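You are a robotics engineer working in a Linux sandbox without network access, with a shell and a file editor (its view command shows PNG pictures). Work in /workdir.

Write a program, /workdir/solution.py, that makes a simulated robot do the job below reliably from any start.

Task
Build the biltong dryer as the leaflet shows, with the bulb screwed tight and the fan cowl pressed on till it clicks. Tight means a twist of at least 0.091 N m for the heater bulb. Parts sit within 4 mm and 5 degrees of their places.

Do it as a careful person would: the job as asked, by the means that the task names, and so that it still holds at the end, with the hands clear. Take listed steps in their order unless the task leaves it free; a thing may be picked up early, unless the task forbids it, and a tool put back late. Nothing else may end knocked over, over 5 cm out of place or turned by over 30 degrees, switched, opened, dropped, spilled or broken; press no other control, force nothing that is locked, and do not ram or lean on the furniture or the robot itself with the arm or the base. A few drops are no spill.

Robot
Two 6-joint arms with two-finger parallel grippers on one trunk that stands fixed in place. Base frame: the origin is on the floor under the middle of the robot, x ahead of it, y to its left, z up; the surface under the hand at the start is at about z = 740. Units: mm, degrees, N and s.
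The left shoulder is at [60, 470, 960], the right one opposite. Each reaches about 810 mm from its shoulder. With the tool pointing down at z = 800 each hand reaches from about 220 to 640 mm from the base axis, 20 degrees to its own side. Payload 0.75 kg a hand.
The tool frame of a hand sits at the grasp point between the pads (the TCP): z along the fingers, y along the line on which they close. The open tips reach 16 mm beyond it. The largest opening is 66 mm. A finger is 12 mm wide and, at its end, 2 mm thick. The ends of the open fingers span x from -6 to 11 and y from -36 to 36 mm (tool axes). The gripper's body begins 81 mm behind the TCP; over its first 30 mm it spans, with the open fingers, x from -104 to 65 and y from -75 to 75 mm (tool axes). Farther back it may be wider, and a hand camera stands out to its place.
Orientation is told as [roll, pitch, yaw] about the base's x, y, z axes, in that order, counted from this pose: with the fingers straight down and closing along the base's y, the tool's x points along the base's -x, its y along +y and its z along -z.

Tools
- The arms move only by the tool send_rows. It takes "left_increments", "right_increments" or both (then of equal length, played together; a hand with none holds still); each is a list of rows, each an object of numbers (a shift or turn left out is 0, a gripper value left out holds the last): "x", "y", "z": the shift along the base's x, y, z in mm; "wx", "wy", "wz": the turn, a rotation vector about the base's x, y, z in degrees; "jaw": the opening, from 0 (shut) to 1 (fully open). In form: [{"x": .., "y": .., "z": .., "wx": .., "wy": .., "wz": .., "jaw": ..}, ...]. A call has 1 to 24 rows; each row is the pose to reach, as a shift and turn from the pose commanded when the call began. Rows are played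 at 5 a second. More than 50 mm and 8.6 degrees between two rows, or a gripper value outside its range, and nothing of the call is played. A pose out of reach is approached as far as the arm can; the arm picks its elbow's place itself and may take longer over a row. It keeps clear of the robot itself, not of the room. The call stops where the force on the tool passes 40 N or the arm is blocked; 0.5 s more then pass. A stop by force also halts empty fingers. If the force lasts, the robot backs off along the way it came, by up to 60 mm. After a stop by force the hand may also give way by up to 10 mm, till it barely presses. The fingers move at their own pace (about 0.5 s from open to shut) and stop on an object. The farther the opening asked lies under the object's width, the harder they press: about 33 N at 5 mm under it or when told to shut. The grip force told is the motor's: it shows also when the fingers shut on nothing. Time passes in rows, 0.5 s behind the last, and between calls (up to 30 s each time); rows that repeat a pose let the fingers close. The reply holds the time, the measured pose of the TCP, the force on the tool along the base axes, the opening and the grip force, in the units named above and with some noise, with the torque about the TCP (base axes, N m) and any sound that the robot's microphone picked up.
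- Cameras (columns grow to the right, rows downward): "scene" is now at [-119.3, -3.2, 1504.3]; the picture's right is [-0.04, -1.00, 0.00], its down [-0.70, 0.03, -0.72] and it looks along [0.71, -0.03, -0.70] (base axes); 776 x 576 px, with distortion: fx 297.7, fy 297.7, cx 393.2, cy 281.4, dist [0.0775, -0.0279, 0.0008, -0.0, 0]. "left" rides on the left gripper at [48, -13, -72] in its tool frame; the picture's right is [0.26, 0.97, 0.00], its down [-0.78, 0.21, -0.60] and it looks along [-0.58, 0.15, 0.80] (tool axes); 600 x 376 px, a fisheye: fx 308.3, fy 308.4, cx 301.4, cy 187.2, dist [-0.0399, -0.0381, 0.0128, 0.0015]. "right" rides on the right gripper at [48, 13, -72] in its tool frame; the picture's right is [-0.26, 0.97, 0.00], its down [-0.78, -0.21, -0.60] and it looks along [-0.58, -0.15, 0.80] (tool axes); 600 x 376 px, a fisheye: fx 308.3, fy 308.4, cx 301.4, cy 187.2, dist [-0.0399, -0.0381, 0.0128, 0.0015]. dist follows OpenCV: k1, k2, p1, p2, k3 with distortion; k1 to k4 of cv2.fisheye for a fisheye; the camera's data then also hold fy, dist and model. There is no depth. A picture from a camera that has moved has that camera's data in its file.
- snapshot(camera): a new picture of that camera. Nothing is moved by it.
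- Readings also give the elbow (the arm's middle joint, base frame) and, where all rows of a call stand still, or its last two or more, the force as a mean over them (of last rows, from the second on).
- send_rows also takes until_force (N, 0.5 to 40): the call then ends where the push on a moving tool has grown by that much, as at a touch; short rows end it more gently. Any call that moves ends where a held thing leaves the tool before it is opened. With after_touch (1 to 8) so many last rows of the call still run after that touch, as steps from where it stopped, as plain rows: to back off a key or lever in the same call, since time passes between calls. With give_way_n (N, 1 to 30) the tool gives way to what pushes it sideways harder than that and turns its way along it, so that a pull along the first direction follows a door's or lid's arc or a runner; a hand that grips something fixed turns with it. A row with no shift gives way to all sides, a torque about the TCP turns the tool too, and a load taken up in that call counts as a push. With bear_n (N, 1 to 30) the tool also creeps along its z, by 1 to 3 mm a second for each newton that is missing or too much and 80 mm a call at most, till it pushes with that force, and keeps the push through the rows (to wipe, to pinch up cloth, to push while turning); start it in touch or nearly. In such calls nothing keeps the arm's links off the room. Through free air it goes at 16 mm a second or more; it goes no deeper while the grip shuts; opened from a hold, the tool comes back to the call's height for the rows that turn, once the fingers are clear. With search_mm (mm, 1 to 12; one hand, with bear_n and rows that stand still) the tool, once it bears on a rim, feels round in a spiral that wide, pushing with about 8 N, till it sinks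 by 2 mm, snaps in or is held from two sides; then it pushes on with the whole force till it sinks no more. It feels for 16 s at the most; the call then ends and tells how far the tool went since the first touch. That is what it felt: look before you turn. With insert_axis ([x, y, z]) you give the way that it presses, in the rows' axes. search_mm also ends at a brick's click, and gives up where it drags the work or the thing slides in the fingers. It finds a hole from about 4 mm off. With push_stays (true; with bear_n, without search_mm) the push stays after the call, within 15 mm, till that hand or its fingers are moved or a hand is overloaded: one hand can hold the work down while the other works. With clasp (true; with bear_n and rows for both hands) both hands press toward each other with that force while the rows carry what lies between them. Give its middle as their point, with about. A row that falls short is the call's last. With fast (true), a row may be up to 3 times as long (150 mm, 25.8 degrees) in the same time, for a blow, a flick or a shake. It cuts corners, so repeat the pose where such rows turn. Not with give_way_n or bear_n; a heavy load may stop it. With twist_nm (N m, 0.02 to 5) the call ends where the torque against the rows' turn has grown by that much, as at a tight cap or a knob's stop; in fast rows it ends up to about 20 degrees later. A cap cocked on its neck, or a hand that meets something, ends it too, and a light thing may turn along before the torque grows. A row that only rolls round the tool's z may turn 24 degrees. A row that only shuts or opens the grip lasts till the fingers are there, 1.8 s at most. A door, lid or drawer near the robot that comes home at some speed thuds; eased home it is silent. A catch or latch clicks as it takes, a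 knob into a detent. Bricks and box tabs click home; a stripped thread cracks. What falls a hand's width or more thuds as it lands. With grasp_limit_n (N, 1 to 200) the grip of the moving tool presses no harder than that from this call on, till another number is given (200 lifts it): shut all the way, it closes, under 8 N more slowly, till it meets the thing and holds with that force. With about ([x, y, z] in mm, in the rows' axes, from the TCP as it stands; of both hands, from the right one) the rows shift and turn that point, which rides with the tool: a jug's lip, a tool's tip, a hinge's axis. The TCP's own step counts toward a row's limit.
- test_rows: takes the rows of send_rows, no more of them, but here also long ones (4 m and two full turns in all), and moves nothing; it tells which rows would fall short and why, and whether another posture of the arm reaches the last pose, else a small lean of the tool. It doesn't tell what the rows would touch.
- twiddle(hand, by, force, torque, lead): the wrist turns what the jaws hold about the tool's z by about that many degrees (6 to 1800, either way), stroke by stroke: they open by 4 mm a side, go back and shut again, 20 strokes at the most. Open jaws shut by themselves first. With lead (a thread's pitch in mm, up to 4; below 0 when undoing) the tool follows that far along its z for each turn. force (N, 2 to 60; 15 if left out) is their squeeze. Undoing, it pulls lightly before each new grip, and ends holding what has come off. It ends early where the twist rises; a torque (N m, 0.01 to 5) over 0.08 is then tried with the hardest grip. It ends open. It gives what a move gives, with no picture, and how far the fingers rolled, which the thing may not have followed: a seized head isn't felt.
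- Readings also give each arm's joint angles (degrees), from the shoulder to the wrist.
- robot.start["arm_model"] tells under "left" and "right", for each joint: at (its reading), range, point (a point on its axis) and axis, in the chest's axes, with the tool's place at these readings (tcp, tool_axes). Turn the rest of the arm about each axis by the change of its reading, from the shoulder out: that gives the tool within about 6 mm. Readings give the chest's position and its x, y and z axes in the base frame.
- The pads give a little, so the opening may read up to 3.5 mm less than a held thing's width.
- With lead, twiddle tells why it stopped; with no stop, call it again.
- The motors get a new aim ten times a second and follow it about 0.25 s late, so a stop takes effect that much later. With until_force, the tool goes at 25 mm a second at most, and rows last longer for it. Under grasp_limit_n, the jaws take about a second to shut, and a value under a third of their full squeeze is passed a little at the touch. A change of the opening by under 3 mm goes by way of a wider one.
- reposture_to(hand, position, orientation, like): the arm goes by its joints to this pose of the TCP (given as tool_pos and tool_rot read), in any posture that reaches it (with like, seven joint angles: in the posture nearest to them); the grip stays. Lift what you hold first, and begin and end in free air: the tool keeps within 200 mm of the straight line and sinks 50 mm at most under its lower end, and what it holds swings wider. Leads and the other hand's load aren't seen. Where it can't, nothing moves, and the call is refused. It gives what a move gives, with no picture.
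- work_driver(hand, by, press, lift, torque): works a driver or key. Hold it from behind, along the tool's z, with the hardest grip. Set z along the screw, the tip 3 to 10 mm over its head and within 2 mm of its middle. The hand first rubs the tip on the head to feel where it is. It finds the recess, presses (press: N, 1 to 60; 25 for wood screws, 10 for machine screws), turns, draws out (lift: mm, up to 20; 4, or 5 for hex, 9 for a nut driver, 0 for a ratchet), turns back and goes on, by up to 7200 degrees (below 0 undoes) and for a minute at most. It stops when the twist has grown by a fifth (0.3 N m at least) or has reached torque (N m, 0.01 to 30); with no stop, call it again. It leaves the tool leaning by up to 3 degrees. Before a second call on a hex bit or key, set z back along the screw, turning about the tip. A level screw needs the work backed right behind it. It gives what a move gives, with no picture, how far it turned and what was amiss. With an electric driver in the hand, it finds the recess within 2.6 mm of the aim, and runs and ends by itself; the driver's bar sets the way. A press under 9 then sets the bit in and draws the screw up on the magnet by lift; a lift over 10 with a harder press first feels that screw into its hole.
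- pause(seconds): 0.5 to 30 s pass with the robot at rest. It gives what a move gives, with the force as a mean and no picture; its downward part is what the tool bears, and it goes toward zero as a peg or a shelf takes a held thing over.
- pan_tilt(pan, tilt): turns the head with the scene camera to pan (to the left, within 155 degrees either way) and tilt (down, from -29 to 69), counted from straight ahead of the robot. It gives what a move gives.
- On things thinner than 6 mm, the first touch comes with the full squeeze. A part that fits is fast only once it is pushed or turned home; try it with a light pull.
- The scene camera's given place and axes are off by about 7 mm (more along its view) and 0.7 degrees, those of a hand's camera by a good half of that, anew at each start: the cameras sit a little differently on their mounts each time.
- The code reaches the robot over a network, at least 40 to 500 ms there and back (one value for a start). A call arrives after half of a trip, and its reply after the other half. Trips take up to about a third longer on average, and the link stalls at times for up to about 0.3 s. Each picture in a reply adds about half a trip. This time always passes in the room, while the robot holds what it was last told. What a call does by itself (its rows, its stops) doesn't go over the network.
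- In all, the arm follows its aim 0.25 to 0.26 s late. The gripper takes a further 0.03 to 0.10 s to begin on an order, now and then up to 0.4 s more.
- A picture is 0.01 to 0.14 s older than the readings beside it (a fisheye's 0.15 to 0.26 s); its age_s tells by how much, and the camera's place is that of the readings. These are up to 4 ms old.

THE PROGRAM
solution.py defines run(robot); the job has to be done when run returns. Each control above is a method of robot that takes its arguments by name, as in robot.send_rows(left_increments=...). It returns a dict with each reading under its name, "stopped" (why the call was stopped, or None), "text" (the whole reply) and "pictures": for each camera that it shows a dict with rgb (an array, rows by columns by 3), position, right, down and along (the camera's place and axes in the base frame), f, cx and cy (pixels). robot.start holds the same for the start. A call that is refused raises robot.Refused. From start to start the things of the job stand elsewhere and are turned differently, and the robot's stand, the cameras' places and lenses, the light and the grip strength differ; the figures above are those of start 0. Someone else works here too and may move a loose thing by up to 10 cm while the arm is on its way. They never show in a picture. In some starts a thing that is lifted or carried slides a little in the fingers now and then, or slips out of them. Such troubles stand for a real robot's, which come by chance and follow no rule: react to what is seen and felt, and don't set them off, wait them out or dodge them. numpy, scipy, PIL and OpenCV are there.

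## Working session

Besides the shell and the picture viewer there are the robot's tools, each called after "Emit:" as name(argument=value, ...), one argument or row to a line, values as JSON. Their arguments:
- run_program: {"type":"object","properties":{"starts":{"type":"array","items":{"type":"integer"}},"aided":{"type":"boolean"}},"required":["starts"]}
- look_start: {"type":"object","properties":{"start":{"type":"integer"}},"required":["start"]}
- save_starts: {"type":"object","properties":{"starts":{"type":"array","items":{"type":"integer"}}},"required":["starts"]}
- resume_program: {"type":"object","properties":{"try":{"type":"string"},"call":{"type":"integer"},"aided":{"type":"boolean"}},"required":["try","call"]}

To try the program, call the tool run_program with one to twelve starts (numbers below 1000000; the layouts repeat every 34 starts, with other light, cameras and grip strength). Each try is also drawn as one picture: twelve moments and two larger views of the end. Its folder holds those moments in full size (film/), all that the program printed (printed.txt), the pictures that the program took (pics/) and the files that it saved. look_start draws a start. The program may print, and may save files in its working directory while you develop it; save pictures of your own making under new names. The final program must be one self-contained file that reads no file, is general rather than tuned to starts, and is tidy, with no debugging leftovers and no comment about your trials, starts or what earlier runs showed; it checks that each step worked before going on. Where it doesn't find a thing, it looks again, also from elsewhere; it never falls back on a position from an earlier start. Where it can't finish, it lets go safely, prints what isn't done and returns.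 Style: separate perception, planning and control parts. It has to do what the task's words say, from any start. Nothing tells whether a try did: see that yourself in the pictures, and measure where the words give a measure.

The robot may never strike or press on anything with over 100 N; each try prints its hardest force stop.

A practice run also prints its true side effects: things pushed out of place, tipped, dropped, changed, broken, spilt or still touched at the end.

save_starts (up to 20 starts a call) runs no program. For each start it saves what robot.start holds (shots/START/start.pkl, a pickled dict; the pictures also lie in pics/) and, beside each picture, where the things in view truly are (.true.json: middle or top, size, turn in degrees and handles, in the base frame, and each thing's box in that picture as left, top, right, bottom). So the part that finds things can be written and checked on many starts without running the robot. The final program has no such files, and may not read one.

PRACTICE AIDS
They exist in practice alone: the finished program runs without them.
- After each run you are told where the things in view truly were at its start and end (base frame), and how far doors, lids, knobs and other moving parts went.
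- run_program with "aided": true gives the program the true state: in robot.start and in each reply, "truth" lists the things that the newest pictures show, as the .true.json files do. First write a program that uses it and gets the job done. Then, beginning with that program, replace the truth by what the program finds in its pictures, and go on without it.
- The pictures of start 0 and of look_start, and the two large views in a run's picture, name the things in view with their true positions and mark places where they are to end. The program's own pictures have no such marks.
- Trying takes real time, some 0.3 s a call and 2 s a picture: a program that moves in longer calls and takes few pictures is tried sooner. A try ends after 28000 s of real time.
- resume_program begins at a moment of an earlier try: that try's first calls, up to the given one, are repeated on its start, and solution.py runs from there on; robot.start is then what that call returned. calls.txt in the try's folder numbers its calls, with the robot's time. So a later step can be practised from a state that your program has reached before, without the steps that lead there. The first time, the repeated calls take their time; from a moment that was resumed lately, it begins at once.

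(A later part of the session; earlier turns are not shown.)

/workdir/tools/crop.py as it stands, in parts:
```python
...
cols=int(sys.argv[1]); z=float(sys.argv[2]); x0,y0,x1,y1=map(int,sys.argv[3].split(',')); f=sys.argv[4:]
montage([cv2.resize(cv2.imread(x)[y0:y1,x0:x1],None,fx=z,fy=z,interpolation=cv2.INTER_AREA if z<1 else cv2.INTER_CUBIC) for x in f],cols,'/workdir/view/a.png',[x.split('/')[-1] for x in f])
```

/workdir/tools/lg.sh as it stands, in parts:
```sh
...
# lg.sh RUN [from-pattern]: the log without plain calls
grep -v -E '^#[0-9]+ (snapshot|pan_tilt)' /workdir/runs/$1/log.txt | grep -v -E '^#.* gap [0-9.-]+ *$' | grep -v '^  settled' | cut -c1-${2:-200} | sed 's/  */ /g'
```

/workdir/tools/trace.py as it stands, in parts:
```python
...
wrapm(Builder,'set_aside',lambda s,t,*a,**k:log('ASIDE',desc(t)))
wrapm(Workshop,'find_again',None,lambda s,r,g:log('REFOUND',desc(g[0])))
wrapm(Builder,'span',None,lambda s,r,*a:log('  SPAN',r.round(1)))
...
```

Emit:
run_program(
  starts=[68,73,74,75,80,84,88,91,95,96],
  aided=true,
)

```text
start 68: the program ran to its end; ended at 1315 s after 606 calls; force stops 0; side effects: none; picture: runs/040_start68/film.png
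truly, at the start (base frame, mm): dryer base middle [495.0, 11.0, 765.0], turned -88.0 degrees; corner post middle [585.0, -200.0, 845.0], turned -90.0 degrees; corner post middle [585.0, -260.0, 845.0], turned -90.0 degrees; corner post middle [585.0, -320.0, 845.0], turned -90.0 degrees; corner post middle [585.0, -380.0, 845.0], turned -90.0 degrees; notched pane middle [649.0, 240.0, 837.0], turned -80.0 degrees; mesh panel middle [571.0, 226.0, 837.0], turned -80.0 degrees; notched pane middle [689.0, 247.0, 837.0], turned -80.0 degrees; mesh panel middle [610.0, 233.0, 837.0], turned -80.0 degrees; hanging rod middle [648.0, -123.0, 745.0], turned 85.0 degrees; hanging rod middle [524.0, -183.0, 745.0], turned 92.0 degrees; hanging rod middle [368.0, -274.0, 745.0], turned 105.0 degrees; bulb shield middle [416.0, -459.0, 773.0], turned -170.0 degrees; drip dish middle [335.0, -81.0, 749.0], turned -174.0 degrees; drip dish middle [331.0, -333.0, 749.0], turned -14.0 degrees; dryer lid middle [387.0, 274.0, 754.0], turned -95.0 degrees
truly, at the end (base frame, mm): dryer base middle [366.0, 26.0, 765.0], turned -100.0 degrees; corner post middle [328.0, 124.0, 843.0], turned -10.0 degrees; corner post middle [405.0, -72.0, 843.0], turned -100.0 degrees; corner post middle [296.0, -53.0, 843.0], turned -10.0 degrees; corner post middle [437.0, 104.0, 843.0], turned -100.0 degrees; notched pane middle [649.0, 240.0, 837.0], turned -80.0 degrees; mesh panel middle [571.0, 226.0, 837.0], turned -80.0 degrees; notched pane middle [689.0, 247.0, 837.0], turned -80.0 degrees; mesh panel middle [610.0, 233.0, 837.0], turned -80.0 degrees; hanging rod middle [648.0, -123.0, 745.0], turned 85.0 degrees; hanging rod middle [524.0, -183.0, 745.0], turned 92.0 degrees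; hanging rod middle [368.0, -274.0, 745.0], turned 105.0 degrees; bulb shield middle [366.0, 27.0, 805.0], turned -151.0 degrees; drip dish middle [376.0, 78.0, 777.0], turned -100.0 degrees; drip dish middle [355.0, -28.0, 777.0], turned 80.0 degrees; dryer lid middle [387.0, 274.0, 754.0], turned -95.0 degrees
Trouble: the post doesn't sit in its place
GAVEUP TypeError('<lambda>() takes 3 positional arguments but 4 were given')
undone ['1 x post', '2 x mesh panel', '2 x notched pane', '3 x rod', '1 x lid', '1 x fan', '1 x cowl', "the cowl's click"]

start 73: the program ran to its end; ended at 1461 s after 703 calls; force stops 0; side effects: none; picture: runs/040_start73/film.png
truly, at the start (base frame, mm): dryer base middle [654.0, 195.0, 765.0], turned 175.0 degrees; corner post middle [551.0, -85.0, 845.0], turned -78.0 degrees; corner post middle [563.0, -144.0, 845.0], turned -78.0 degrees; corner post middle [576.0, -202.0, 845.0], turned -78.0 degrees; corner post middle [589.0, -261.0, 845.0], turned -78.0 degrees; notched pane middle [565.0, 411.0, 837.0], turned -66.0 degrees; mesh panel middle [492.0, 379.0, 837.0], turned -66.0 degrees; notched pane middle [602.0, 427.0, 837.0], turned -66.0 degrees; mesh panel middle [528.0, 395.0, 837.0], turned -66.0 degrees; hanging rod middle [404.0, 133.0, 745.0], turned 148.0 degrees; hanging rod middle [422.0, 22.0, 745.0], turned -133.0 degrees; hanging rod middle [239.0, -384.0, 745.0], turned 99.0 degrees; bulb shield middle [386.0, -298.0, 773.0], turned 4.0 degrees; drip dish middle [526.0, 5.0, 749.0], turned 71.0 degrees; drip dish middle [491.0, -364.0, 749.0], turned 15.0 degrees; dryer lid middle [326.0, 400.0, 754.0], turned -98.0 degrees
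truly, at the end (base frame, mm): dryer base middle [367.0, 63.0, 765.0], turned 170.0 degrees; corner post middle [465.0, 103.0, 843.0], turned -100.0 degrees; corner post middle [288.0, 133.0, 843.0], turned -10.0 degrees; corner post middle [270.0, 24.0, 843.0], turned -10.0 degrees; corner post middle [446.0, -6.0, 843.0], turned -10.0 degrees; notched pane middle [376.0, 118.0, 855.0], turned -10.0 degrees; mesh panel middle [482.0, 390.0, 837.0], turned -71.0 degrees; notched pane middle [357.0, 9.0, 855.0], turned -10.0 degrees; mesh panel middle [521.0, 402.0, 837.0], turned -72.0 degrees; hanging rod middle [366.0, 59.0, 931.0], turned -100.0 degrees; hanging rod middle [401.0, 620.0, 745.0], turned -61.0 degrees; hanging rod middle [239.0, -384.0, 745.0], turned 99.0 degrees; bulb shield middle [368.0, 65.0, 805.0], turned 9.0 degrees; drip dish middle [421.0, 55.0, 777.0], turned -9.0 degrees; drip dish middle [314.0, 73.0, 777.0], turned -9.0 degrees; dryer lid middle [326.0, 400.0, 754.0], turned -98.0 degrees
Trouble: the mesh panel isn't where it was
GAVEUP TypeError('<lambda>() takes 3 positional arguments but 4 were given')
Trouble: the notched pane doesn't sit in its place
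GAVEUP TypeError('<lambda>() takes 3 positional arguments but 4 were given')
Trouble: the rod doesn't sit in its place
GAVEUP TypeError('<lambda>() takes 3 positional arguments but 4 were given')
undone ['2 x mesh panel', '1 x notched pane', '3 x rod', '1 x lid', '1 x fan', '1 x cowl', "the cowl's click"]

start 74: the program ran to its end; ended at 1708 s after 846 calls; force stops 0; side effects: none; picture: runs/040_start74/film.png
truly, at the start (base frame, mm): dryer base middle [433.0, 130.0, 765.0], turned -89.0 degrees; corner post middle [564.0, -95.0, 845.0], turned -78.0 degrees; corner post middle [577.0, -154.0, 845.0], turned -78.0 degrees; corner post middle [590.0, -213.0, 845.0], turned -78.0 degrees; corner post middle [602.0, -271.0, 845.0], turned -78.0 degrees; notched pane middle [528.0, 417.0, 837.0], turned -83.0 degrees; mesh panel middle [448.0, 407.0, 837.0], turned -83.0 degrees; notched pane middle [567.0, 422.0, 837.0], turned -83.0 degrees; mesh panel middle [488.0, 412.0, 837.0], turned -83.0 degrees; hanging rod middle [306.0, -278.0, 745.0], turned 69.0 degrees; hanging rod middle [256.0, -73.0, 763.0], turned 125.0 degrees; hanging rod middle [596.0, 137.0, 745.0], turned -157.0 degrees; bulb shield middle [507.0, -434.0, 773.0], turned 170.0 degrees; drip dish middle [252.0, -85.0, 749.0], turned -12.0 degrees; drip dish middle [292.0, -195.0, 749.0], turned 0.0 degrees; dryer lid middle [321.0, 422.0, 754.0], turned -87.0 degrees
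truly, at the end (base frame, mm): dryer base middle [347.0, 90.0, 765.0], turned -91.0 degrees; corner post middle [294.0, 181.0, 843.0], turned -1.0 degrees; corner post middle [290.0, 1.0, 843.0], turned -1.0 degrees; corner post middle [401.0, -1.0, 843.0], turned -1.0 degrees; notched pane middle [293.0, 90.0, 855.0], turned -91.0 degrees; mesh panel middle [346.0, 0.0, 855.0], turned 180.0 degrees; mesh panel middle [349.0, 179.0, 855.0], turned 179.0 degrees; hanging rod middle [256.0, -73.0, 763.0], turned 125.0 degrees; hanging rod middle [599.0, 131.0, 745.0], turned -157.0 degrees; bulb shield middle [347.0, 92.0, 805.0], turned -83.0 degrees; drip dish middle [252.0, -85.0, 749.0], turned -12.0 degrees; drip dish middle [347.0, 38.0, 779.0], turned 89.0 degrees; dryer lid middle [348.0, 89.0, 944.0], turned -91.0 degrees; dryer fan middle [349.0, 90.0, 958.0], turned -91.0 degrees; fan cowl middle [348.0, 89.0, 962.0], turned 180.0 degrees; panel stand middle [508.0, 415.0, 762.0], turned -83.0 degrees
Trouble: the dish doesn't sit in its place
GAVEUP TypeError('<lambda>() takes 3 positional arguments but 4 were given')
Trouble: the fingers missed the rod
GAVEUP TypeError('<lambda>() takes 3 positional arguments but 4 were given')
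undone ['2 x dish', '2 x rod']

start 75: the program ran to its end; ended at 1923 s after 891 calls; force stops 0; side effects: none; picture: runs/040_start75/film.png
truly, at the start (base frame, mm): dryer base middle [470.0, 150.0, 765.0], turned -90.0 degrees; corner post middle [618.0, -44.0, 845.0], turned -79.0 degrees; corner post middle [629.0, -103.0, 845.0], turned -79.0 degrees; corner post middle [640.0, -162.0, 845.0], turned -79.0 degrees; corner post middle [652.0, -221.0, 845.0], turned -79.0 degrees; notched pane middle [562.0, 480.0, 837.0], turned -89.0 degrees; mesh panel middle [482.0, 479.0, 837.0], turned -89.0 degrees; notched pane middle [602.0, 480.0, 837.0], turned -89.0 degrees; mesh panel middle [522.0, 479.0, 837.0], turned -89.0 degrees; hanging rod middle [649.0, 76.0, 745.0], turned -32.0 degrees; hanging rod middle [381.0, -79.0, 752.0], turned 155.0 degrees; hanging rod middle [364.0, -345.0, 745.0], turned -148.0 degrees; bulb shield middle [556.0, -353.0, 773.0], turned -28.0 degrees; drip dish middle [319.0, 24.0, 749.0], turned -63.0 degrees; drip dish middle [319.0, -209.0, 749.0], turned -47.0 degrees; dryer lid middle [350.0, 428.0, 754.0], turned -88.0 degrees
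truly, at the end (base frame, mm): dryer base middle [344.0, 114.0, 765.0], turned -89.0 degrees; corner post middle [286.0, 203.0, 843.0], turned 2.0 degrees; corner post middle [401.0, 26.0, 843.0], turned 1.0 degrees; corner post middle [291.0, 23.0, 843.0], turned 2.0 degrees; mesh panel middle [347.0, 25.0, 855.0], turned -179.0 degrees; notched pane middle [602.0, 480.0, 837.0], turned -89.0 degrees; mesh panel middle [343.0, 204.0, 855.0], turned -178.0 degrees; hanging rod middle [649.0, 76.0, 745.0], turned -32.0 degrees; hanging rod middle [381.0, -79.0, 752.0], turned 155.0 degrees; hanging rod middle [355.0, 55.0, 822.0], turned 3.0 degrees; bulb shield middle [345.0, 115.0, 805.0], turned -12.0 degrees; drip dish middle [343.0, 168.0, 777.0], turned -87.0 degrees; drip dish middle [345.0, 63.0, 779.0], turned -89.0 degrees; dryer lid middle [344.0, 113.0, 944.0], turned -88.0 degrees; dryer fan middle [345.0, 114.0, 959.0], turned -88.0 degrees; fan cowl middle [344.0, 113.0, 962.0], turned 1.0 degrees
Trouble: the notched pane doesn't sit in its place
GAVEUP TypeError('<lambda>() takes 3 positional arguments but 4 were given')
Trouble: the rod doesn't sit in its place
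GAVEUP TypeError('<lambda>() takes 3 positional arguments but 4 were given')
undone ['2 x notched pane', '3 x rod']

start 80: the program ran to its end; ended at 1884 s after 800 calls; force stops 0; side effects: none; picture: runs/040_start80/film.png
truly, at the start (base frame, mm): dryer base middle [484.0, -27.0, 765.0], turned -93.0 degrees; corner post middle [575.0, -238.0, 845.0], turned -92.0 degrees; corner post middle [573.0, -298.0, 845.0], turned -92.0 degrees; corner post middle [570.0, -357.0, 845.0], turned -92.0 degrees; corner post middle [568.0, -417.0, 845.0], turned -92.0 degrees; notched pane middle [622.0, 230.0, 837.0], turned -64.0 degrees; mesh panel middle [550.0, 195.0, 837.0], turned -64.0 degrees; notched pane middle [658.0, 247.0, 837.0], turned -64.0 degrees; mesh panel middle [586.0, 212.0, 837.0], turned -64.0 degrees; hanging rod middle [608.0, -80.0, 745.0], turned 77.0 degrees; hanging rod middle [691.0, -145.0, 745.0], turned -67.0 degrees; hanging rod middle [339.0, -141.0, 745.0], turned 100.0 degrees; bulb shield middle [486.0, -500.0, 773.0], turned -172.0 degrees; drip dish middle [323.0, -39.0, 749.0], turned -128.0 degrees; drip dish middle [337.0, -322.0, 749.0], turned 6.0 degrees; dryer lid middle [363.0, 247.0, 754.0], turned -90.0 degrees
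truly, at the end (base frame, mm): dryer base middle [410.0, 55.0, 765.0], turned -101.0 degrees; corner post middle [447.0, -43.0, 843.0], turned -11.0 degrees; corner post middle [339.0, -23.0, 843.0], turned -10.0 degrees; corner post middle [372.0, 154.0, 843.0], turned -101.0 degrees; notched pane middle [355.0, 65.0, 855.0], turned -101.0 degrees; mesh panel middle [426.0, 144.0, 855.0], turned -11.0 degrees; mesh panel middle [394.0, -33.0, 855.0], turned -11.0 degrees; hanging rod middle [731.0, -130.0, 745.0], turned -70.0 degrees; bulb shield middle [466.0, -502.0, 773.0], turned 179.0 degrees; drip dish middle [420.0, 107.0, 777.0], turned -101.0 degrees; drip dish middle [400.0, 2.0, 777.0], turned 80.0 degrees; dryer lid middle [409.0, 55.0, 944.0], turned -100.0 degrees; dryer fan middle [409.0, 55.0, 959.0], turned -11.0 degrees; heater bulb middle [410.0, 55.0, 800.0], turned 125.0 degrees; fan cowl middle [409.0, 55.0, 962.0], turned 80.0 degrees; rod rest middle [455.0, -252.0, 753.0], turned -90.0 degrees
Trouble: the shield slipped out of the fingers
GAVEUP TypeError('<lambda>() takes 3 positional arguments but 4 were given')
Trouble: the fingers missed the rod
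GAVEUP TypeError('<lambda>() takes 3 positional arguments but 4 were given')
undone ['1 x shield', '1 x rod']

start 84: the program ran to its end; ended at 726 s after 289 calls; force stops 0; side effects: none; picture: runs/040_start84/film.png
truly, at the start (base frame, mm): dryer base middle [429.0, 213.0, 765.0], turned -97.0 degrees; corner post middle [535.0, 0.0, 845.0], turned -90.0 degrees; corner post middle [535.0, -60.0, 845.0], turned -90.0 degrees; corner post middle [535.0, -120.0, 845.0], turned -90.0 degrees; corner post middle [535.0, -180.0, 845.0], turned -90.0 degrees; notched pane middle [607.0, 498.0, 837.0], turned -81.0 degrees; mesh panel middle [528.0, 485.0, 837.0], turned -81.0 degrees; notched pane middle [646.0, 504.0, 837.0], turned -81.0 degrees; mesh panel middle [567.0, 491.0, 837.0], turned -81.0 degrees; hanging rod middle [593.0, 233.0, 745.0], turned -38.0 degrees; hanging rod middle [609.0, -216.0, 745.0], turned -84.0 degrees; hanging rod middle [601.0, -50.0, 745.0], turned -94.0 degrees; bulb shield middle [463.0, -346.0, 773.0], turned 99.0 degrees; drip dish middle [254.0, 88.0, 749.0], turned -15.0 degrees; drip dish middle [293.0, -57.0, 749.0], turned 163.0 degrees; dryer lid middle [344.0, 525.0, 754.0], turned -89.0 degrees
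truly, at the end (base frame, mm): dryer base middle [423.0, 217.0, 765.0], turned -95.0 degrees; corner post middle [535.0, 0.0, 845.0], turned -90.0 degrees; corner post middle [535.0, -60.0, 845.0], turned -90.0 degrees; corner post middle [535.0, -120.0, 845.0], turned -90.0 degrees; corner post middle [535.0, -180.0, 845.0], turned -90.0 degrees; notched pane middle [607.0, 498.0, 837.0], turned -81.0 degrees; mesh panel middle [528.0, 485.0, 837.0], turned -81.0 degrees; notched pane middle [646.0, 504.0, 837.0], turned -81.0 degrees; mesh panel middle [567.0, 491.0, 837.0], turned -81.0 degrees; hanging rod middle [593.0, 233.0, 745.0], turned -38.0 degrees; hanging rod middle [609.0, -216.0, 745.0], turned -84.0 degrees; hanging rod middle [601.0, -50.0, 745.0], turned -94.0 degrees; bulb shield middle [422.0, 216.0, 805.0], turned -158.0 degrees; drip dish middle [430.0, 272.0, 779.0], turned 85.0 degrees; drip dish middle [293.0, -57.0, 749.0], turned 163.0 degrees; dryer lid middle [344.0, 525.0, 754.0], turned -89.0 degrees
Trouble: the dish doesn't sit in its place
GAVEUP TypeError('<lambda>() takes 3 positional arguments but 4 were given')
Trouble: the post slipped out of the fingers
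GAVEUP TypeError('<lambda>() takes 3 positional arguments but 4 were given')
undone ['2 x dish', '4 x post', '2 x mesh panel', '2 x notched pane', '3 x rod', '1 x lid', '1 x fan', '1 x cowl', "the cowl's click"]

start 88: the program ran to its end; ended at 1637 s after 766 calls; force stops 0; side effects: none; picture: runs/040_start88/film.png
truly, at the start (base frame, mm): dryer base middle [366.0, 109.0, 765.0], turned -174.0 degrees; corner post middle [549.0, -117.0, 845.0], turned -89.0 degrees; corner post middle [551.0, -177.0, 845.0], turned -89.0 degrees; corner post middle [552.0, -237.0, 845.0], turned -89.0 degrees; corner post middle [553.0, -297.0, 845.0], turned -89.0 degrees; notched pane middle [532.0, 366.0, 837.0], turned -72.0 degrees; mesh panel middle [456.0, 342.0, 837.0], turned -72.0 degrees; notched pane middle [570.0, 379.0, 837.0], turned -72.0 degrees; mesh panel middle [494.0, 354.0, 837.0], turned -72.0 degrees; hanging rod middle [477.0, -228.0, 745.0], turned 78.0 degrees; hanging rod middle [260.0, -209.0, 763.0], turned -46.0 degrees; hanging rod middle [622.0, 39.0, 745.0], turned -179.0 degrees; bulb shield middle [364.0, -320.0, 773.0], turned -72.0 degrees; drip dish middle [261.0, -101.0, 749.0], turned 34.0 degrees; drip dish middle [263.0, -232.0, 749.0], turned 12.0 degrees; dryer lid middle [304.0, 376.0, 754.0], turned -90.0 degrees
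truly, at the end (base frame, mm): dryer base middle [326.0, 61.0, 765.0], turned -177.0 degrees; corner post middle [418.0, 10.0, 843.0], turned -88.0 degrees; corner post middle [239.0, 1.0, 843.0], turned -88.0 degrees; corner post middle [233.0, 111.0, 843.0], turned 3.0 degrees; corner post middle [413.0, 120.0, 843.0], turned -87.0 degrees; notched pane middle [323.0, 115.0, 855.0], turned -177.0 degrees; mesh panel middle [236.0, 57.0, 855.0], turned -87.0 degrees; notched pane middle [329.0, 6.0, 855.0], turned 3.0 degrees; mesh panel middle [415.0, 65.0, 855.0], turned -87.0 degrees; bulb shield middle [326.0, 62.0, 805.0], turned 6.0 degrees; drip dish middle [261.0, -101.0, 749.0], turned 34.0 degrees; drip dish middle [263.0, -232.0, 749.0], turned 12.0 degrees; dryer lid middle [325.0, 62.0, 944.0], turned -177.0 degrees; dryer fan middle [324.0, 62.0, 959.0], turned 2.0 degrees; fan cowl middle [325.0, 62.0, 962.0], turned -87.0 degrees; panel stand middle [513.0, 360.0, 762.0], turned -72.0 degrees
Trouble: the base isn't where it was
Trouble: the dish isn't where it was
GAVEUP TypeError('<lambda>() takes 3 positional arguments but 4 were given')
Trouble: the rod doesn't sit in its place
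GAVEUP TypeError('<lambda>() takes 3 positional arguments but 4 were given')
undone ['2 x dish', '1 x rod']

start 91: the program ran to its end; ended at 2063 s after 1070 calls; force stops 0; side effects: none; picture: runs/040_start91/film.png
truly, at the start (base frame, mm): dryer base middle [422.0, 93.0, 765.0], turned -92.0 degrees; corner post middle [573.0, -69.0, 845.0], turned -88.0 degrees; corner post middle [576.0, -129.0, 845.0], turned -88.0 degrees; corner post middle [578.0, -189.0, 845.0], turned -88.0 degrees; corner post middle [581.0, -249.0, 845.0], turned -88.0 degrees; notched pane middle [586.0, 416.0, 837.0], turned -59.0 degrees; mesh panel middle [518.0, 375.0, 837.0], turned -59.0 degrees; notched pane middle [620.0, 437.0, 837.0], turned -59.0 degrees; mesh panel middle [552.0, 396.0, 837.0], turned -59.0 degrees; hanging rod middle [274.0, 182.0, 745.0], turned -126.0 degrees; hanging rod middle [619.0, 105.0, 745.0], turned 2.0 degrees; hanging rod middle [534.0, 119.0, 745.0], turned -86.0 degrees; bulb shield middle [434.0, -334.0, 773.0], turned 44.0 degrees; drip dish middle [281.0, -121.0, 749.0], turned -3.0 degrees; drip dish middle [264.0, -399.0, 749.0], turned 30.0 degrees; dryer lid middle [355.0, 422.0, 754.0], turned -82.0 degrees
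truly, at the end (base frame, mm): dryer base middle [358.0, 56.0, 765.0], turned -98.0 degrees; corner post middle [400.0, -41.0, 843.0], turned -98.0 degrees; corner post middle [315.0, 153.0, 843.0], turned -8.0 degrees; corner post middle [291.0, -26.0, 843.0], turned -98.0 degrees; notched pane middle [303.0, 63.0, 855.0], turned -98.0 degrees; mesh panel middle [347.0, -33.0, 855.0], turned -8.0 degrees; mesh panel middle [370.0, 145.0, 855.0], turned -8.0 degrees; hanging rod middle [355.0, 56.0, 931.0], turned -8.0 degrees; bulb shield middle [358.0, 55.0, 805.0], turned 134.0 degrees; drip dish middle [281.0, -121.0, 749.0], turned -3.0 degrees; drip dish middle [351.0, 4.0, 779.0], turned -98.0 degrees; dryer lid middle [358.0, 55.0, 943.0], turned -98.0 degrees; dryer fan middle [382.0, -3.0, 958.0], turned -9.0 degrees; fan cowl middle [358.0, 55.0, 962.0], turned -8.0 degrees; panel stand middle [569.0, 406.0, 762.0], turned -59.0 degrees; rod rest middle [413.0, -179.0, 753.0], turned -90.0 degrees
Trouble: the dish doesn't sit in its place
GAVEUP TypeError('<lambda>() takes 3 positional arguments but 4 were given')
Trouble: the fan slipped out of the fingers
GAVEUP TypeError('<lambda>() takes 3 positional arguments but 4 were given')
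undone ['2 x dish', '1 x fan']

start 95: the program ran to its end; ended at 1918 s after 912 calls; force stops 0; side effects: none; picture: runs/040_start95/film.png
truly, at the start (base frame, mm): dryer base middle [505.0, 110.0, 765.0], turned 166.0 degrees; corner post middle [527.0, -83.0, 845.0], turned -85.0 degrees; corner post middle [533.0, -143.0, 845.0], turned -85.0 degrees; corner post middle [539.0, -202.0, 845.0], turned -85.0 degrees; corner post middle [544.0, -262.0, 845.0], turned -85.0 degrees; notched pane middle [575.0, 381.0, 837.0], turned -75.0 degrees; mesh panel middle [498.0, 361.0, 837.0], turned -75.0 degrees; notched pane middle [614.0, 391.0, 837.0], turned -75.0 degrees; mesh panel middle [537.0, 371.0, 837.0], turned -75.0 degrees; hanging rod middle [392.0, -237.0, 751.0], turned 51.0 degrees; hanging rod middle [224.0, -48.0, 745.0], turned 99.0 degrees; hanging rod middle [279.0, -115.0, 763.0], turned -95.0 degrees; bulb shield middle [274.0, -370.0, 773.0], turned 152.0 degrees; drip dish middle [260.0, 34.0, 749.0], turned 99.0 degrees; drip dish middle [263.0, -126.0, 749.0], turned 2.0 degrees; dryer lid middle [315.0, 378.0, 754.0], turned 101.0 degrees
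truly, at the end (base frame, mm): dryer base middle [361.0, 88.0, 765.0], turned 171.0 degrees; corner post middle [280.0, 156.0, 843.0], turned -9.0 degrees; corner post middle [264.0, 47.0, 843.0], turned -9.0 degrees; corner post middle [441.0, 20.0, 843.0], turned -99.0 degrees; corner post middle [458.0, 129.0, 843.0], turned -99.0 degrees; notched pane middle [370.0, 142.0, 855.0], turned -9.0 degrees; mesh panel middle [272.0, 102.0, 855.0], turned -99.0 degrees; notched pane middle [353.0, 34.0, 855.0], turned -8.0 degrees; mesh panel middle [450.0, 74.0, 855.0], turned -99.0 degrees; bulb shield middle [360.0, 89.0, 805.0], turned 157.0 degrees; drip dish middle [307.0, 95.0, 777.0], turned 171.0 degrees; drip dish middle [414.0, 80.0, 777.0], turned -10.0 degrees; dryer lid middle [362.0, 87.0, 944.0], turned -9.0 degrees; dryer fan middle [362.0, 87.0, 959.0], turned 81.0 degrees; fan cowl middle [362.0, 87.0, 962.0], turned 171.0 degrees; panel stand middle [556.0, 376.0, 762.0], turned -75.0 degrees
Trouble: the base isn't where it was
undone []

start 96: the program ran to its end; ended at 1402 s after 599 calls; force stops 0; side effects: none; picture: runs/040_start96/film.png
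truly, at the start (base frame, mm): dryer base middle [431.0, 53.0, 765.0], turned -2.0 degrees; corner post middle [526.0, -217.0, 845.0], turned -90.0 degrees; corner post middle [526.0, -277.0, 845.0], turned -90.0 degrees; corner post middle [526.0, -337.0, 845.0], turned -90.0 degrees; corner post middle [526.0, -397.0, 845.0], turned -90.0 degrees; notched pane middle [620.0, 270.0, 837.0], turned -114.0 degrees; mesh panel middle [546.0, 302.0, 837.0], turned -114.0 degrees; notched pane middle [656.0, 254.0, 837.0], turned -114.0 degrees; mesh panel middle [583.0, 286.0, 837.0], turned -114.0 degrees; hanging rod middle [322.0, -215.0, 749.0], turned -117.0 degrees; hanging rod middle [595.0, -74.0, 745.0], turned 160.0 degrees; hanging rod middle [618.0, -258.0, 745.0], turned -115.0 degrees; bulb shield middle [386.0, -439.0, 773.0], turned -151.0 degrees; drip dish middle [293.0, -164.0, 749.0], turned -91.0 degrees; drip dish middle [283.0, -300.0, 749.0], turned 82.0 degrees; dryer lid middle [350.0, 305.0, 754.0], turned -86.0 degrees
truly, at the end (base frame, mm): dryer base middle [374.0, 42.0, 765.0], turned -7.0 degrees; corner post middle [278.0, -2.0, 843.0], turned -7.0 degrees; corner post middle [292.0, 108.0, 843.0], turned -97.0 degrees; corner post middle [470.0, 86.0, 843.0], turned -97.0 degrees; corner post middle [679.0, -220.0, 814.0], turned -2.0 degrees; notched pane middle [620.0, 270.0, 837.0], turned -114.0 degrees; mesh panel middle [546.0, 302.0, 837.0], turned -114.0 degrees; notched pane middle [656.0, 254.0, 837.0], turned -114.0 degrees; mesh panel middle [583.0, 286.0, 837.0], turned -114.0 degrees; hanging rod middle [325.0, -218.0, 745.0], turned -111.0 degrees; hanging rod middle [595.0, -74.0, 745.0], turned 160.0 degrees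; hanging rod middle [621.0, -259.0, 745.0], turned -116.0 degrees; bulb shield middle [375.0, 41.0, 805.0], turned -143.0 degrees; drip dish middle [427.0, 36.0, 777.0], turned 173.0 degrees; drip dish middle [321.0, 49.0, 777.0], turned -7.0 degrees; dryer lid middle [350.0, 305.0, 754.0], turned -86.0 degrees
Trouble: the post doesn't go in
Trouble: the post isn't where it was
GAVEUP TypeError('<lambda>() takes 3 positional arguments but 4 were given')
undone ['1 x post', '2 x mesh panel', '2 x notched pane', '3 x rod', '1 x lid', '1 x fan', '1 x cowl', "the cowl's click"]
```

```bash
cd /workdir; awk 'NR%8==1' /tmp/w/mem.txt | tr '\n' ';'; sed -i "s/lambda s,r,g:log('REFOUND'/lambda s,r,g,*a:log('REFOUND'/" tools/trace.py; cat > tools/sum.py <<'E'
import re,glob,sys
for f in sorted(glob.glob('/workdir/runs/%s*/log.txt'%sys.argv[1])):
    out=[];n=0;call=0;aside=False
    for l in open(f):
        if l[0]=='#': call=int(l.split()[0][1:])
        if l.startswith('ASIDE'): aside=True
        if l.startswith('TAKE'): out.append(l.split()[1][:4]+('>' if aside else '')); n=0; aside=False
        if 'SIGHT' in l: n+=1
        if l.startswith('INSERTED'): out[-1]+=str(n)
        if l.startswith('TROUBLE'): out.append('[%d %s]'%(call,l[12:60].strip()))
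        if l.startswith('DONE'): out.append('DONE')
    print(f.split('/')[3][4:],*out)
E
python tools/sum.py 040; grep -h "CHECK dish" runs/040*/log.txt
```

```text
22:54:05 381 1.22;23:02:06 1611 0.99;23:10:06 1610 0.25;23:18:06 1494 0.30;23:26:06 1504 0.29;23:34:06 1252 0.32;23:42:07 1020 0.24;23:50:07 503 0.03;23:58:07 340 0.11;start68 cowl> dish> base bulb4 dish2 dish2 shie2 post3 post [391 post doesn't go in]16 post [463 post doesn't go in] [518 post doesn't go in]28 post3 [595 post doesn't sit in its place] DONE
start73 cowl> rod> rod> base bulb2 dish4 dish2 shie2 post [388 post doesn't go in]23 post [476 post doesn't go in]12 post3 post3 mesh [570 mesh panel isn't where it was] notc3 notc3 [655 notched pane doesn't sit in its place] rod3 [693 rod doesn't sit in its place] DONE
start74 cowl> base bulb2 dish4 [218 dish doesn't sit in its place] shie2 post3 post3 post [387 post doesn't go in]21 post4 mesh3 mesh3 notc3 notc3 rod3 rod [653 fingers missed the rod] lid3 fan3 cowl3 DONE
start75 cowl> dish> bulb> base bulb2 dish2 dish2 shie6 post8 post5 post4 post13 mesh3 mesh3 notc3 [625 notched pane doesn't sit in its place] rod3 [665 rod doesn't sit in its place] lid6 fan3 cowl3 DONE
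start80 lid> cowl> dish> base post> bulb2 dish2 dish2 shie [287 shield slipped out of the fingers] post3 post3 post8 post3 mesh3 mesh3 notc3 notc3 rod3 rod3 rod> [663 fingers missed the rod] lid3 fan3 cowl3 DONE
start84 bulb> bulb2 dish2 [187 dish doesn't sit in its place] shie> shie4 post [265 post slipped out of the fingers] DONE
start88 base [40 base isn't where it was] bulb2 dish [172 dish isn't where it was] shie2 rod> post3 post8 post8 post3 mesh3 mesh3 notc3 notc3 rod3 rod3 rod6 [627 rod doesn't sit in its place] lid3 fan6 cowl3 DONE
start91 base bulb> bulb2 dish2 [213 dish doesn't sit in its place] shie2 post3 post3 post13 post3 mesh3 mesh8 notc4 notc3 rod3 rod3 rod3 lid9 fan [881 fan slipped out of the fingers] cowl [1023 cowl doesn't go in]12 DONE
start95 cowl> dish> base [73 base isn't where it was] base bulb2 dish2 rod> dish2 shie2 post4 post [394 post doesn't go in] [434 post doesn't go in]25 post3 post6 mesh3 mesh3 notc3 notc3 rod3 rod3 rod3 lid3 fan3 cowl3 DONE
start96 cowl> base bulb2 dish2 dish4 shie4 post [372 post doesn't go in] [431 post doesn't go in] [490 post doesn't go in] [491 right arm doesn't reach] [491 right arm doesn't reach] [491 right arm doesn't reach] post3 post3 post3 post [583 post isn't where it was] [592 left hand has no place to look from] [592 left hand has no place to look from] [592 left hand has no place to look from] [592 left hand has no place to look from] [592 left hand has no place to look from] [592 left hand has no place to look from] DONE
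CHECK dish [-0.7 -2.1 -0.6  0.3 -0.4 -0. ]
CHECK dish [-0.7 -0.2 -0.5  0.7 -0.2  0.1]
CHECK dish [ 0.2  0.6  0.1  0.2 -1.   0.6]
CHECK dish [ 0.5  1.3 -0.4 -0.9  0.4  0.3]
CHECK dish [ 1.9 -1.2  2.4  1.1 -4.9  0.4]
CHECK dish [-1.2 -1.9  0.5  0.3  2.   0. ]
CHECK dish [-2.1 -1.2  1.4  0.9 -0.2  0. ]
CHECK dish [-0.3 -0.1  0.4 -1.3  1.4  0.5]
CHECK dish [-0.5 -1.4  0.   0.1  1.  -0.2]
CHECK dish [ 0.3 -1.5  2.8 -4.4  2.4  0. ]
CHECK dish [ 1.4 -1.3  2.  -3.9 -2.   0.1]
CHECK dish [ 0.3 -0.2  0.1 -0.6 -0.2 -0.1]
CHECK dish [ 0.7  0.9 -0.6 -0.9 -0.2 -0.1]
CHECK dish [-0.   0.5  0.6 -0.9  1.1  0.3]
CHECK dish [ 0.1 -0.2 -0.1 -0.  -0.1  0.3]
```

```bash
cd /workdir; cat > tools/seg.sh <<'E'
#!/bin/bash
# seg.sh RUN from to [all]
awk -v a=$2 -v b=$3 -v all=$4 '/^#/{n=substr($1,2)+0} n>=a&&n<=b&&(all||!/^#/){print (/^#/?"":n) $0}' /workdir/runs/$1/log.txt | sed 's/  */ /g' | cut -c1-${W:-150}
E
chmod +x tools/seg.sh; tools/seg.sh 040_start68 345 375; echo; tools/seg.sh 040_start95 345 372; echo; tools/seg.sh 040_start96 325 348
```

```text
347 settled [-1.2 -0.3 -2.2 0. 0.2 0.1]
349 relate post:0.53(108)/0.74(164) base:0.90(45)/0.96(100) (-0.9 0.4 0.2 0.1 0.2 -0.1) (-0.3 -0.1 0.6 -0.3 -0.3 -0.1)
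349 SIGHT [ -5. -5.5 34.4 -11.6 11.9 -0.2]
350 CARRIED [ 1.1 1.4 22.5 -11.6 12.2 -0.1] dq [-0.2 0.5 -0.5 -0.2 0.5 -0.5]
352 relate post:0.43(106)/0.69(158) base:0.92(57)/0.95(93) (-1.2 0.1 1 0.1 0.1 0) (0.2 -0.1 0.1 -0.3 1.1 0)
352 SIGHT [ 0.8 -2. 22.4 -12.6 12.5 -0.3]
355 relate post:0.40(102)/0.75(158) base:0.91(62)/0.96(93) (-1.4 0.1 1.1 0.1 0.1 0) (-0.1 -0.1 0.2 -0.2 1.7 0)
355 SIGHT [ 1. -1.9 22.8 -13.2 12.4 0.2]
358 relate post:0.44(104)/0.70(164) base:0.93(64)/0.95(95) (-1.4 0.2 1.2 0.1 0.1 0) (-0.1 -0.1 0.4 -0.2 0.2 0.1)
358 SIGHT [ 5.8 0.8 25.1 -12. 11.4 -0.3]
361 relate post:0.46(103)/0.78(171) base:0.93(54)/0.95(101) (-1.3 0.3 1 0.1 0.1 0) (0.1 0.1 -0.4 -0.4 -0.2 -0.1)
361 SIGHT [ 7.5 0.2 46.1 -12. 11.4 -0.6]
365 settled [-0.7 -0.7 -1.4 0.1 0.2 0. ]
367 relate post:0.44(103)/0.75(163) base:0.88(29)/0.96(98) (-0.7 0.8 0 0 0.1 -0.1) (0.2 0.2 -0.6 -0.2 -0.2 0.1)
367 SIGHT [ 4.2 -4.3 36. -11.6 -11.2 -0.3]
368 CARRIED [ -3.9 3.3 23.3 -11.5 -11.6 -0.2] dq [-0.1 0.1 -0.2 -0. -0. 0.1]
370 relate post:0.45(103)/0.74(156) base:0.88(38)/0.96(98) (-0.5 0.7 -0.2 0.1 0 0) (-0.2 0.2 0.3 0.2 0.9 0.1)
370 SIGHT [ -3.3 0.7 23.6 -12.5 -11.8 -0.2]
373 relate post:0.44(105)/0.71(157) base:0.85(44)/0.96(98) (-0.6 0.5 0.1 0.1 0 0) (0.2 0.1 -0.3 0.1 0.2 0.1)
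373 SIGHT [ -0.4 2.3 26.3 -11.9 -11.9 -0.2]

345 relate post:0.68(153)/0.91(209) base:0.67(8)/0.96(108) (1.7 0.8 0.5 0 0 0) (1.2 0.4 -0.2 0 1.3 0.1)
345 SIGHT [ 0.4 0.4 45.1 -0.7 -0.2 -0.3]
347 settled [ 1. -0.5 -0.5 -0. -0.3 0.2]
349 relate post:0.57(181)/0.91(219) base:0.54(9)/0.93(102) (2.2 0.2 -0.4 0.1 0 0) (0.6 0.1 0 0.3 -1 -0.1)
349 SIGHT [-4.4 7.4 34.6 12.3 11.5 -0.4]
350 CARRIED [-0.7 -6. 20.6 11.1 12.1 0.1] dq [0.2 0.1 0.3 0.2 0.2 0.2]
352 relate post:0.66(194)/0.87(218) base:0.62(9)/0.96(92) (2.3 -0.3 0.1 0.1 0 -0.1) (0.1 0.1 -0.4 -0.1 -1.6 0.4)
352 SIGHT [-0.8 0.8 23.1 12.8 12.5 -0.3]
354 CARRIED [ 1. 14.6 23.8 3. -0.2 -0.5] dq [ 0.1 -1.4 -0.6 0.4 -1. 0.3]
357 relate post:0.65(152)/0.93(213) base:0.60(6)/0.94(104) (1.9 0.8 0.6 0 0 0) (-0.4 0 -0.1 0.1 4.4 0.2)
357 relate post:0.65(151)/0.92(214) base:0.56(5)/0.94(104) (0.7 0.3 0.4 0 0 -0.1) (-0.2 -0.1 0.2 0 0.4 0.2)
357 SIGHT [ 1.1 8. 46.9 -1.2 -0.1 -0.9]
366 settled [-1.1 -2.7 -2.4 -0.4 0.2 0.2]
368 relate post:0.63(151)/0.84(332) base:0.43(3)/0.94(101) (2.2 1.2 1.6 0 0.1 0) (-0.2 0 0.4 -0.2 0 -0.3)
368 SIGHT [ 5.9 -0. 36.1 -11.3 -11.5 0.2]
369 CARRIED [ -2.1 8.2 25.8 -11. -11.8 0.3] dq [-0.1 0.4 -1.1 0.1 0.1 -0.6]
371 relate post:0.60(150)/0.82(337) base:0.56(5)/0.91(96) (1.5 0.9 1.5 0.1 0 0) (0.2 0 -0.4 0.6 0.9 0.1)
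371 SIGHT [ -0.7 8. 28. -11.8 -12.2 -0.7]

327 relate post:0.46(172)/0.79(212) base:0.58(8)/0.92(99) (-0.7 0.7 -1 0 0 0) (0.5 0.1 -0.6 0 0.9 -0.3)
327 SIGHT [ 2.7 -2.9 31.6 11.3 11.9 0.8]
336 settled [ 1.9 -2.3 -2.1 -0.4 -0.4 -0.3]
338 relate post:0.51(187)/0.68(209) base:0.53(11)/0.93(92) (-0.8 -0.1 -1.2 0 -0.1 0.1) (-0.8 0.1 -0.1 0.3 -2.9 0.7)
338 SIGHT [ -1.4 -2.5 32.4 8.9 -10.1 0. ]
339 CARRIED [ -3.7 -0.8 31.6 12.4 -12.2 0.3] dq [ 0.1 -0.5 -0. 0.3 0.5 -0.7]
341 relate post:0.47(178)/0.68(214) base:0.57(10)/0.93(90) (-0.4 -0.1 -1.4 0 -0.1 0) (-0.1 0.1 -0.3 0 -0.4 -0.6)
341 SIGHT [ -1.9 -2.4 32. 12. -12.7 0.2]
344 relate post:0.49(178)/0.67(217) base:0.53(13)/0.91(90) (1 0.3 -1.8 0.1 -0.1 0.1) (-0.2 0 0 0.1 -0.6 -0.1)
344 SIGHT [ -2.2 -3.2 33.2 11.8 -12. 0.2]
347 relate post:0.47(188)/0.68(213) base:0.53(13)/0.93(91) (0.3 0.3 -1.5 0.1 -0.1 0) (1.4 0 -0.7 0 -1.1 0)
347 SIGHT [ -2.3 -3.1 33.6 11.7 -12.2 0.1]
```

```bash
cd /workdir; cat > tools/ov.py <<'E'
# ov.py zoom RUN:call ... -> view/a.png (overlays nearest before the call)
import cv2,glob,sys,numpy as np
z=float(sys.argv[1]); ims=[]
for a in sys.argv[2:]:
    r,c=a.split(':'); fs=[f for f in sorted(glob.glob('/workdir/runs/%s/o_*.jpg'%r.replace('_','_start'))) if int(f.split('o_')[-1][:4])<=int(c)]
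    print(fs[-1]); im=cv2.imread(fs[-1]); ims+=[im[:,i:i+1200] for i in range(0,im.shape[1],1200)]
n=2 if len(ims)<=6 else 3
while len(ims)%n: ims.append(ims[0]*0)
cv2.imwrite('/workdir/view/a.png',cv2.resize(np.vstack([np.hstack(ims[i:i+n]) for i in range(0,len(ims),n)]),None,fx=z,fy=z,interpolation=cv2.INTER_AREA))
E
python tools/ov.py .6 040_68:352 040_95:352 040_96:341; for s in 68 95 96 73 74; do grep -E "TAKE post|INSERTED" runs/040_start$s/log.txt | awk '/TAKE post/{f=1} f' | head -8 | cut -c1-100 | sed 's/\[.*\[\]//' | tr '\n' ' '; echo; done
```

```text
/workdir/runs/040_start68/o_0352_relate.jpg
/workdir/runs/040_start95/o_0352_relate.jpg
/workdir/runs/040_start96/o_0341_relate.jpg
TAKE post  right tilt 22 roll 0 INSERTED [ 3.6  2.   1.3  0.2 -0.2 -0.4] TAKE post  right tilt 29 roll 0 INSERTED [ 1.3  0.8  1.5 -0.  -0.   0.1] TAKE post  right tilt 37 roll 0 INSERTED [ 4.8  0.2  1.2  0.3 -0.3 -0.4] TAKE post  right tilt 52 roll 0 INSERTED [ 3.   0.3 -0.2  0.1 -0.2 -0.2] 
TAKE post  right tilt 75 roll 0 INSERTED [ 1.5  3.2  1.8  0.3 -0.1 -0.1] TAKE post  right tilt 45 roll 0 INSERTED [-0.3  0.3  3.8  0.  -0.  -0.5] TAKE post  right tilt 29 roll 0 INSERTED [-1.3  2.   1.5  0.4  0.2 -0.2] TAKE post  right tilt 45 roll 0 INSERTED [-1.2  1.   1.1  0.1  0.5 -0.4] 
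TAKE post  right tilt 59 roll 0 TAKE post  right tilt 22 roll 0 INSERTED [-0.8  1.5  1.4  0.3  0.2 -0.2] TAKE post  right tilt 59 roll 0 INSERTED [ 1.2  1.3  1.6 -0.1 -0.1 -0.1] TAKE post  right tilt 29 roll 0 INSERTED [-0.7  2.1  1.5  0.   0.1  0. ] TAKE post  right tilt 37 roll -1 
TAKE post  left tilt 75 roll 0 INSERTED [-0.4 -1.9  0.6 -0.6 -0.4  0.2] TAKE post  right tilt 37 roll 0 INSERTED [ 0.6  3.5  1.3  0.2  0.2 -0.4] TAKE post  right tilt 29 roll 0 INSERTED [-0.6  1.9  1.9  0.2  0.1  0.1] TAKE post  right tilt 29 roll 0 INSERTED [ 1.1  0.7  1.6  0.2 -0.2  0. ] 
TAKE post  right tilt 29 roll 0 INSERTED [ 0.7  0.1 -0.6  0.1  0.1 -0.4] TAKE post  right tilt 29 roll 0 INSERTED [ 3.2  0.9  2.3 -0.  -0.2  0. ] TAKE post  right tilt 45 roll 0 INSERTED [ 3.3  1.6 -0.6  0.3 -0.5 -0.4] TAKE post  left tilt 75 roll 0 INSERTED [-0.8 -1.3  0.9 -0.3  0.2 -0.2] 
```

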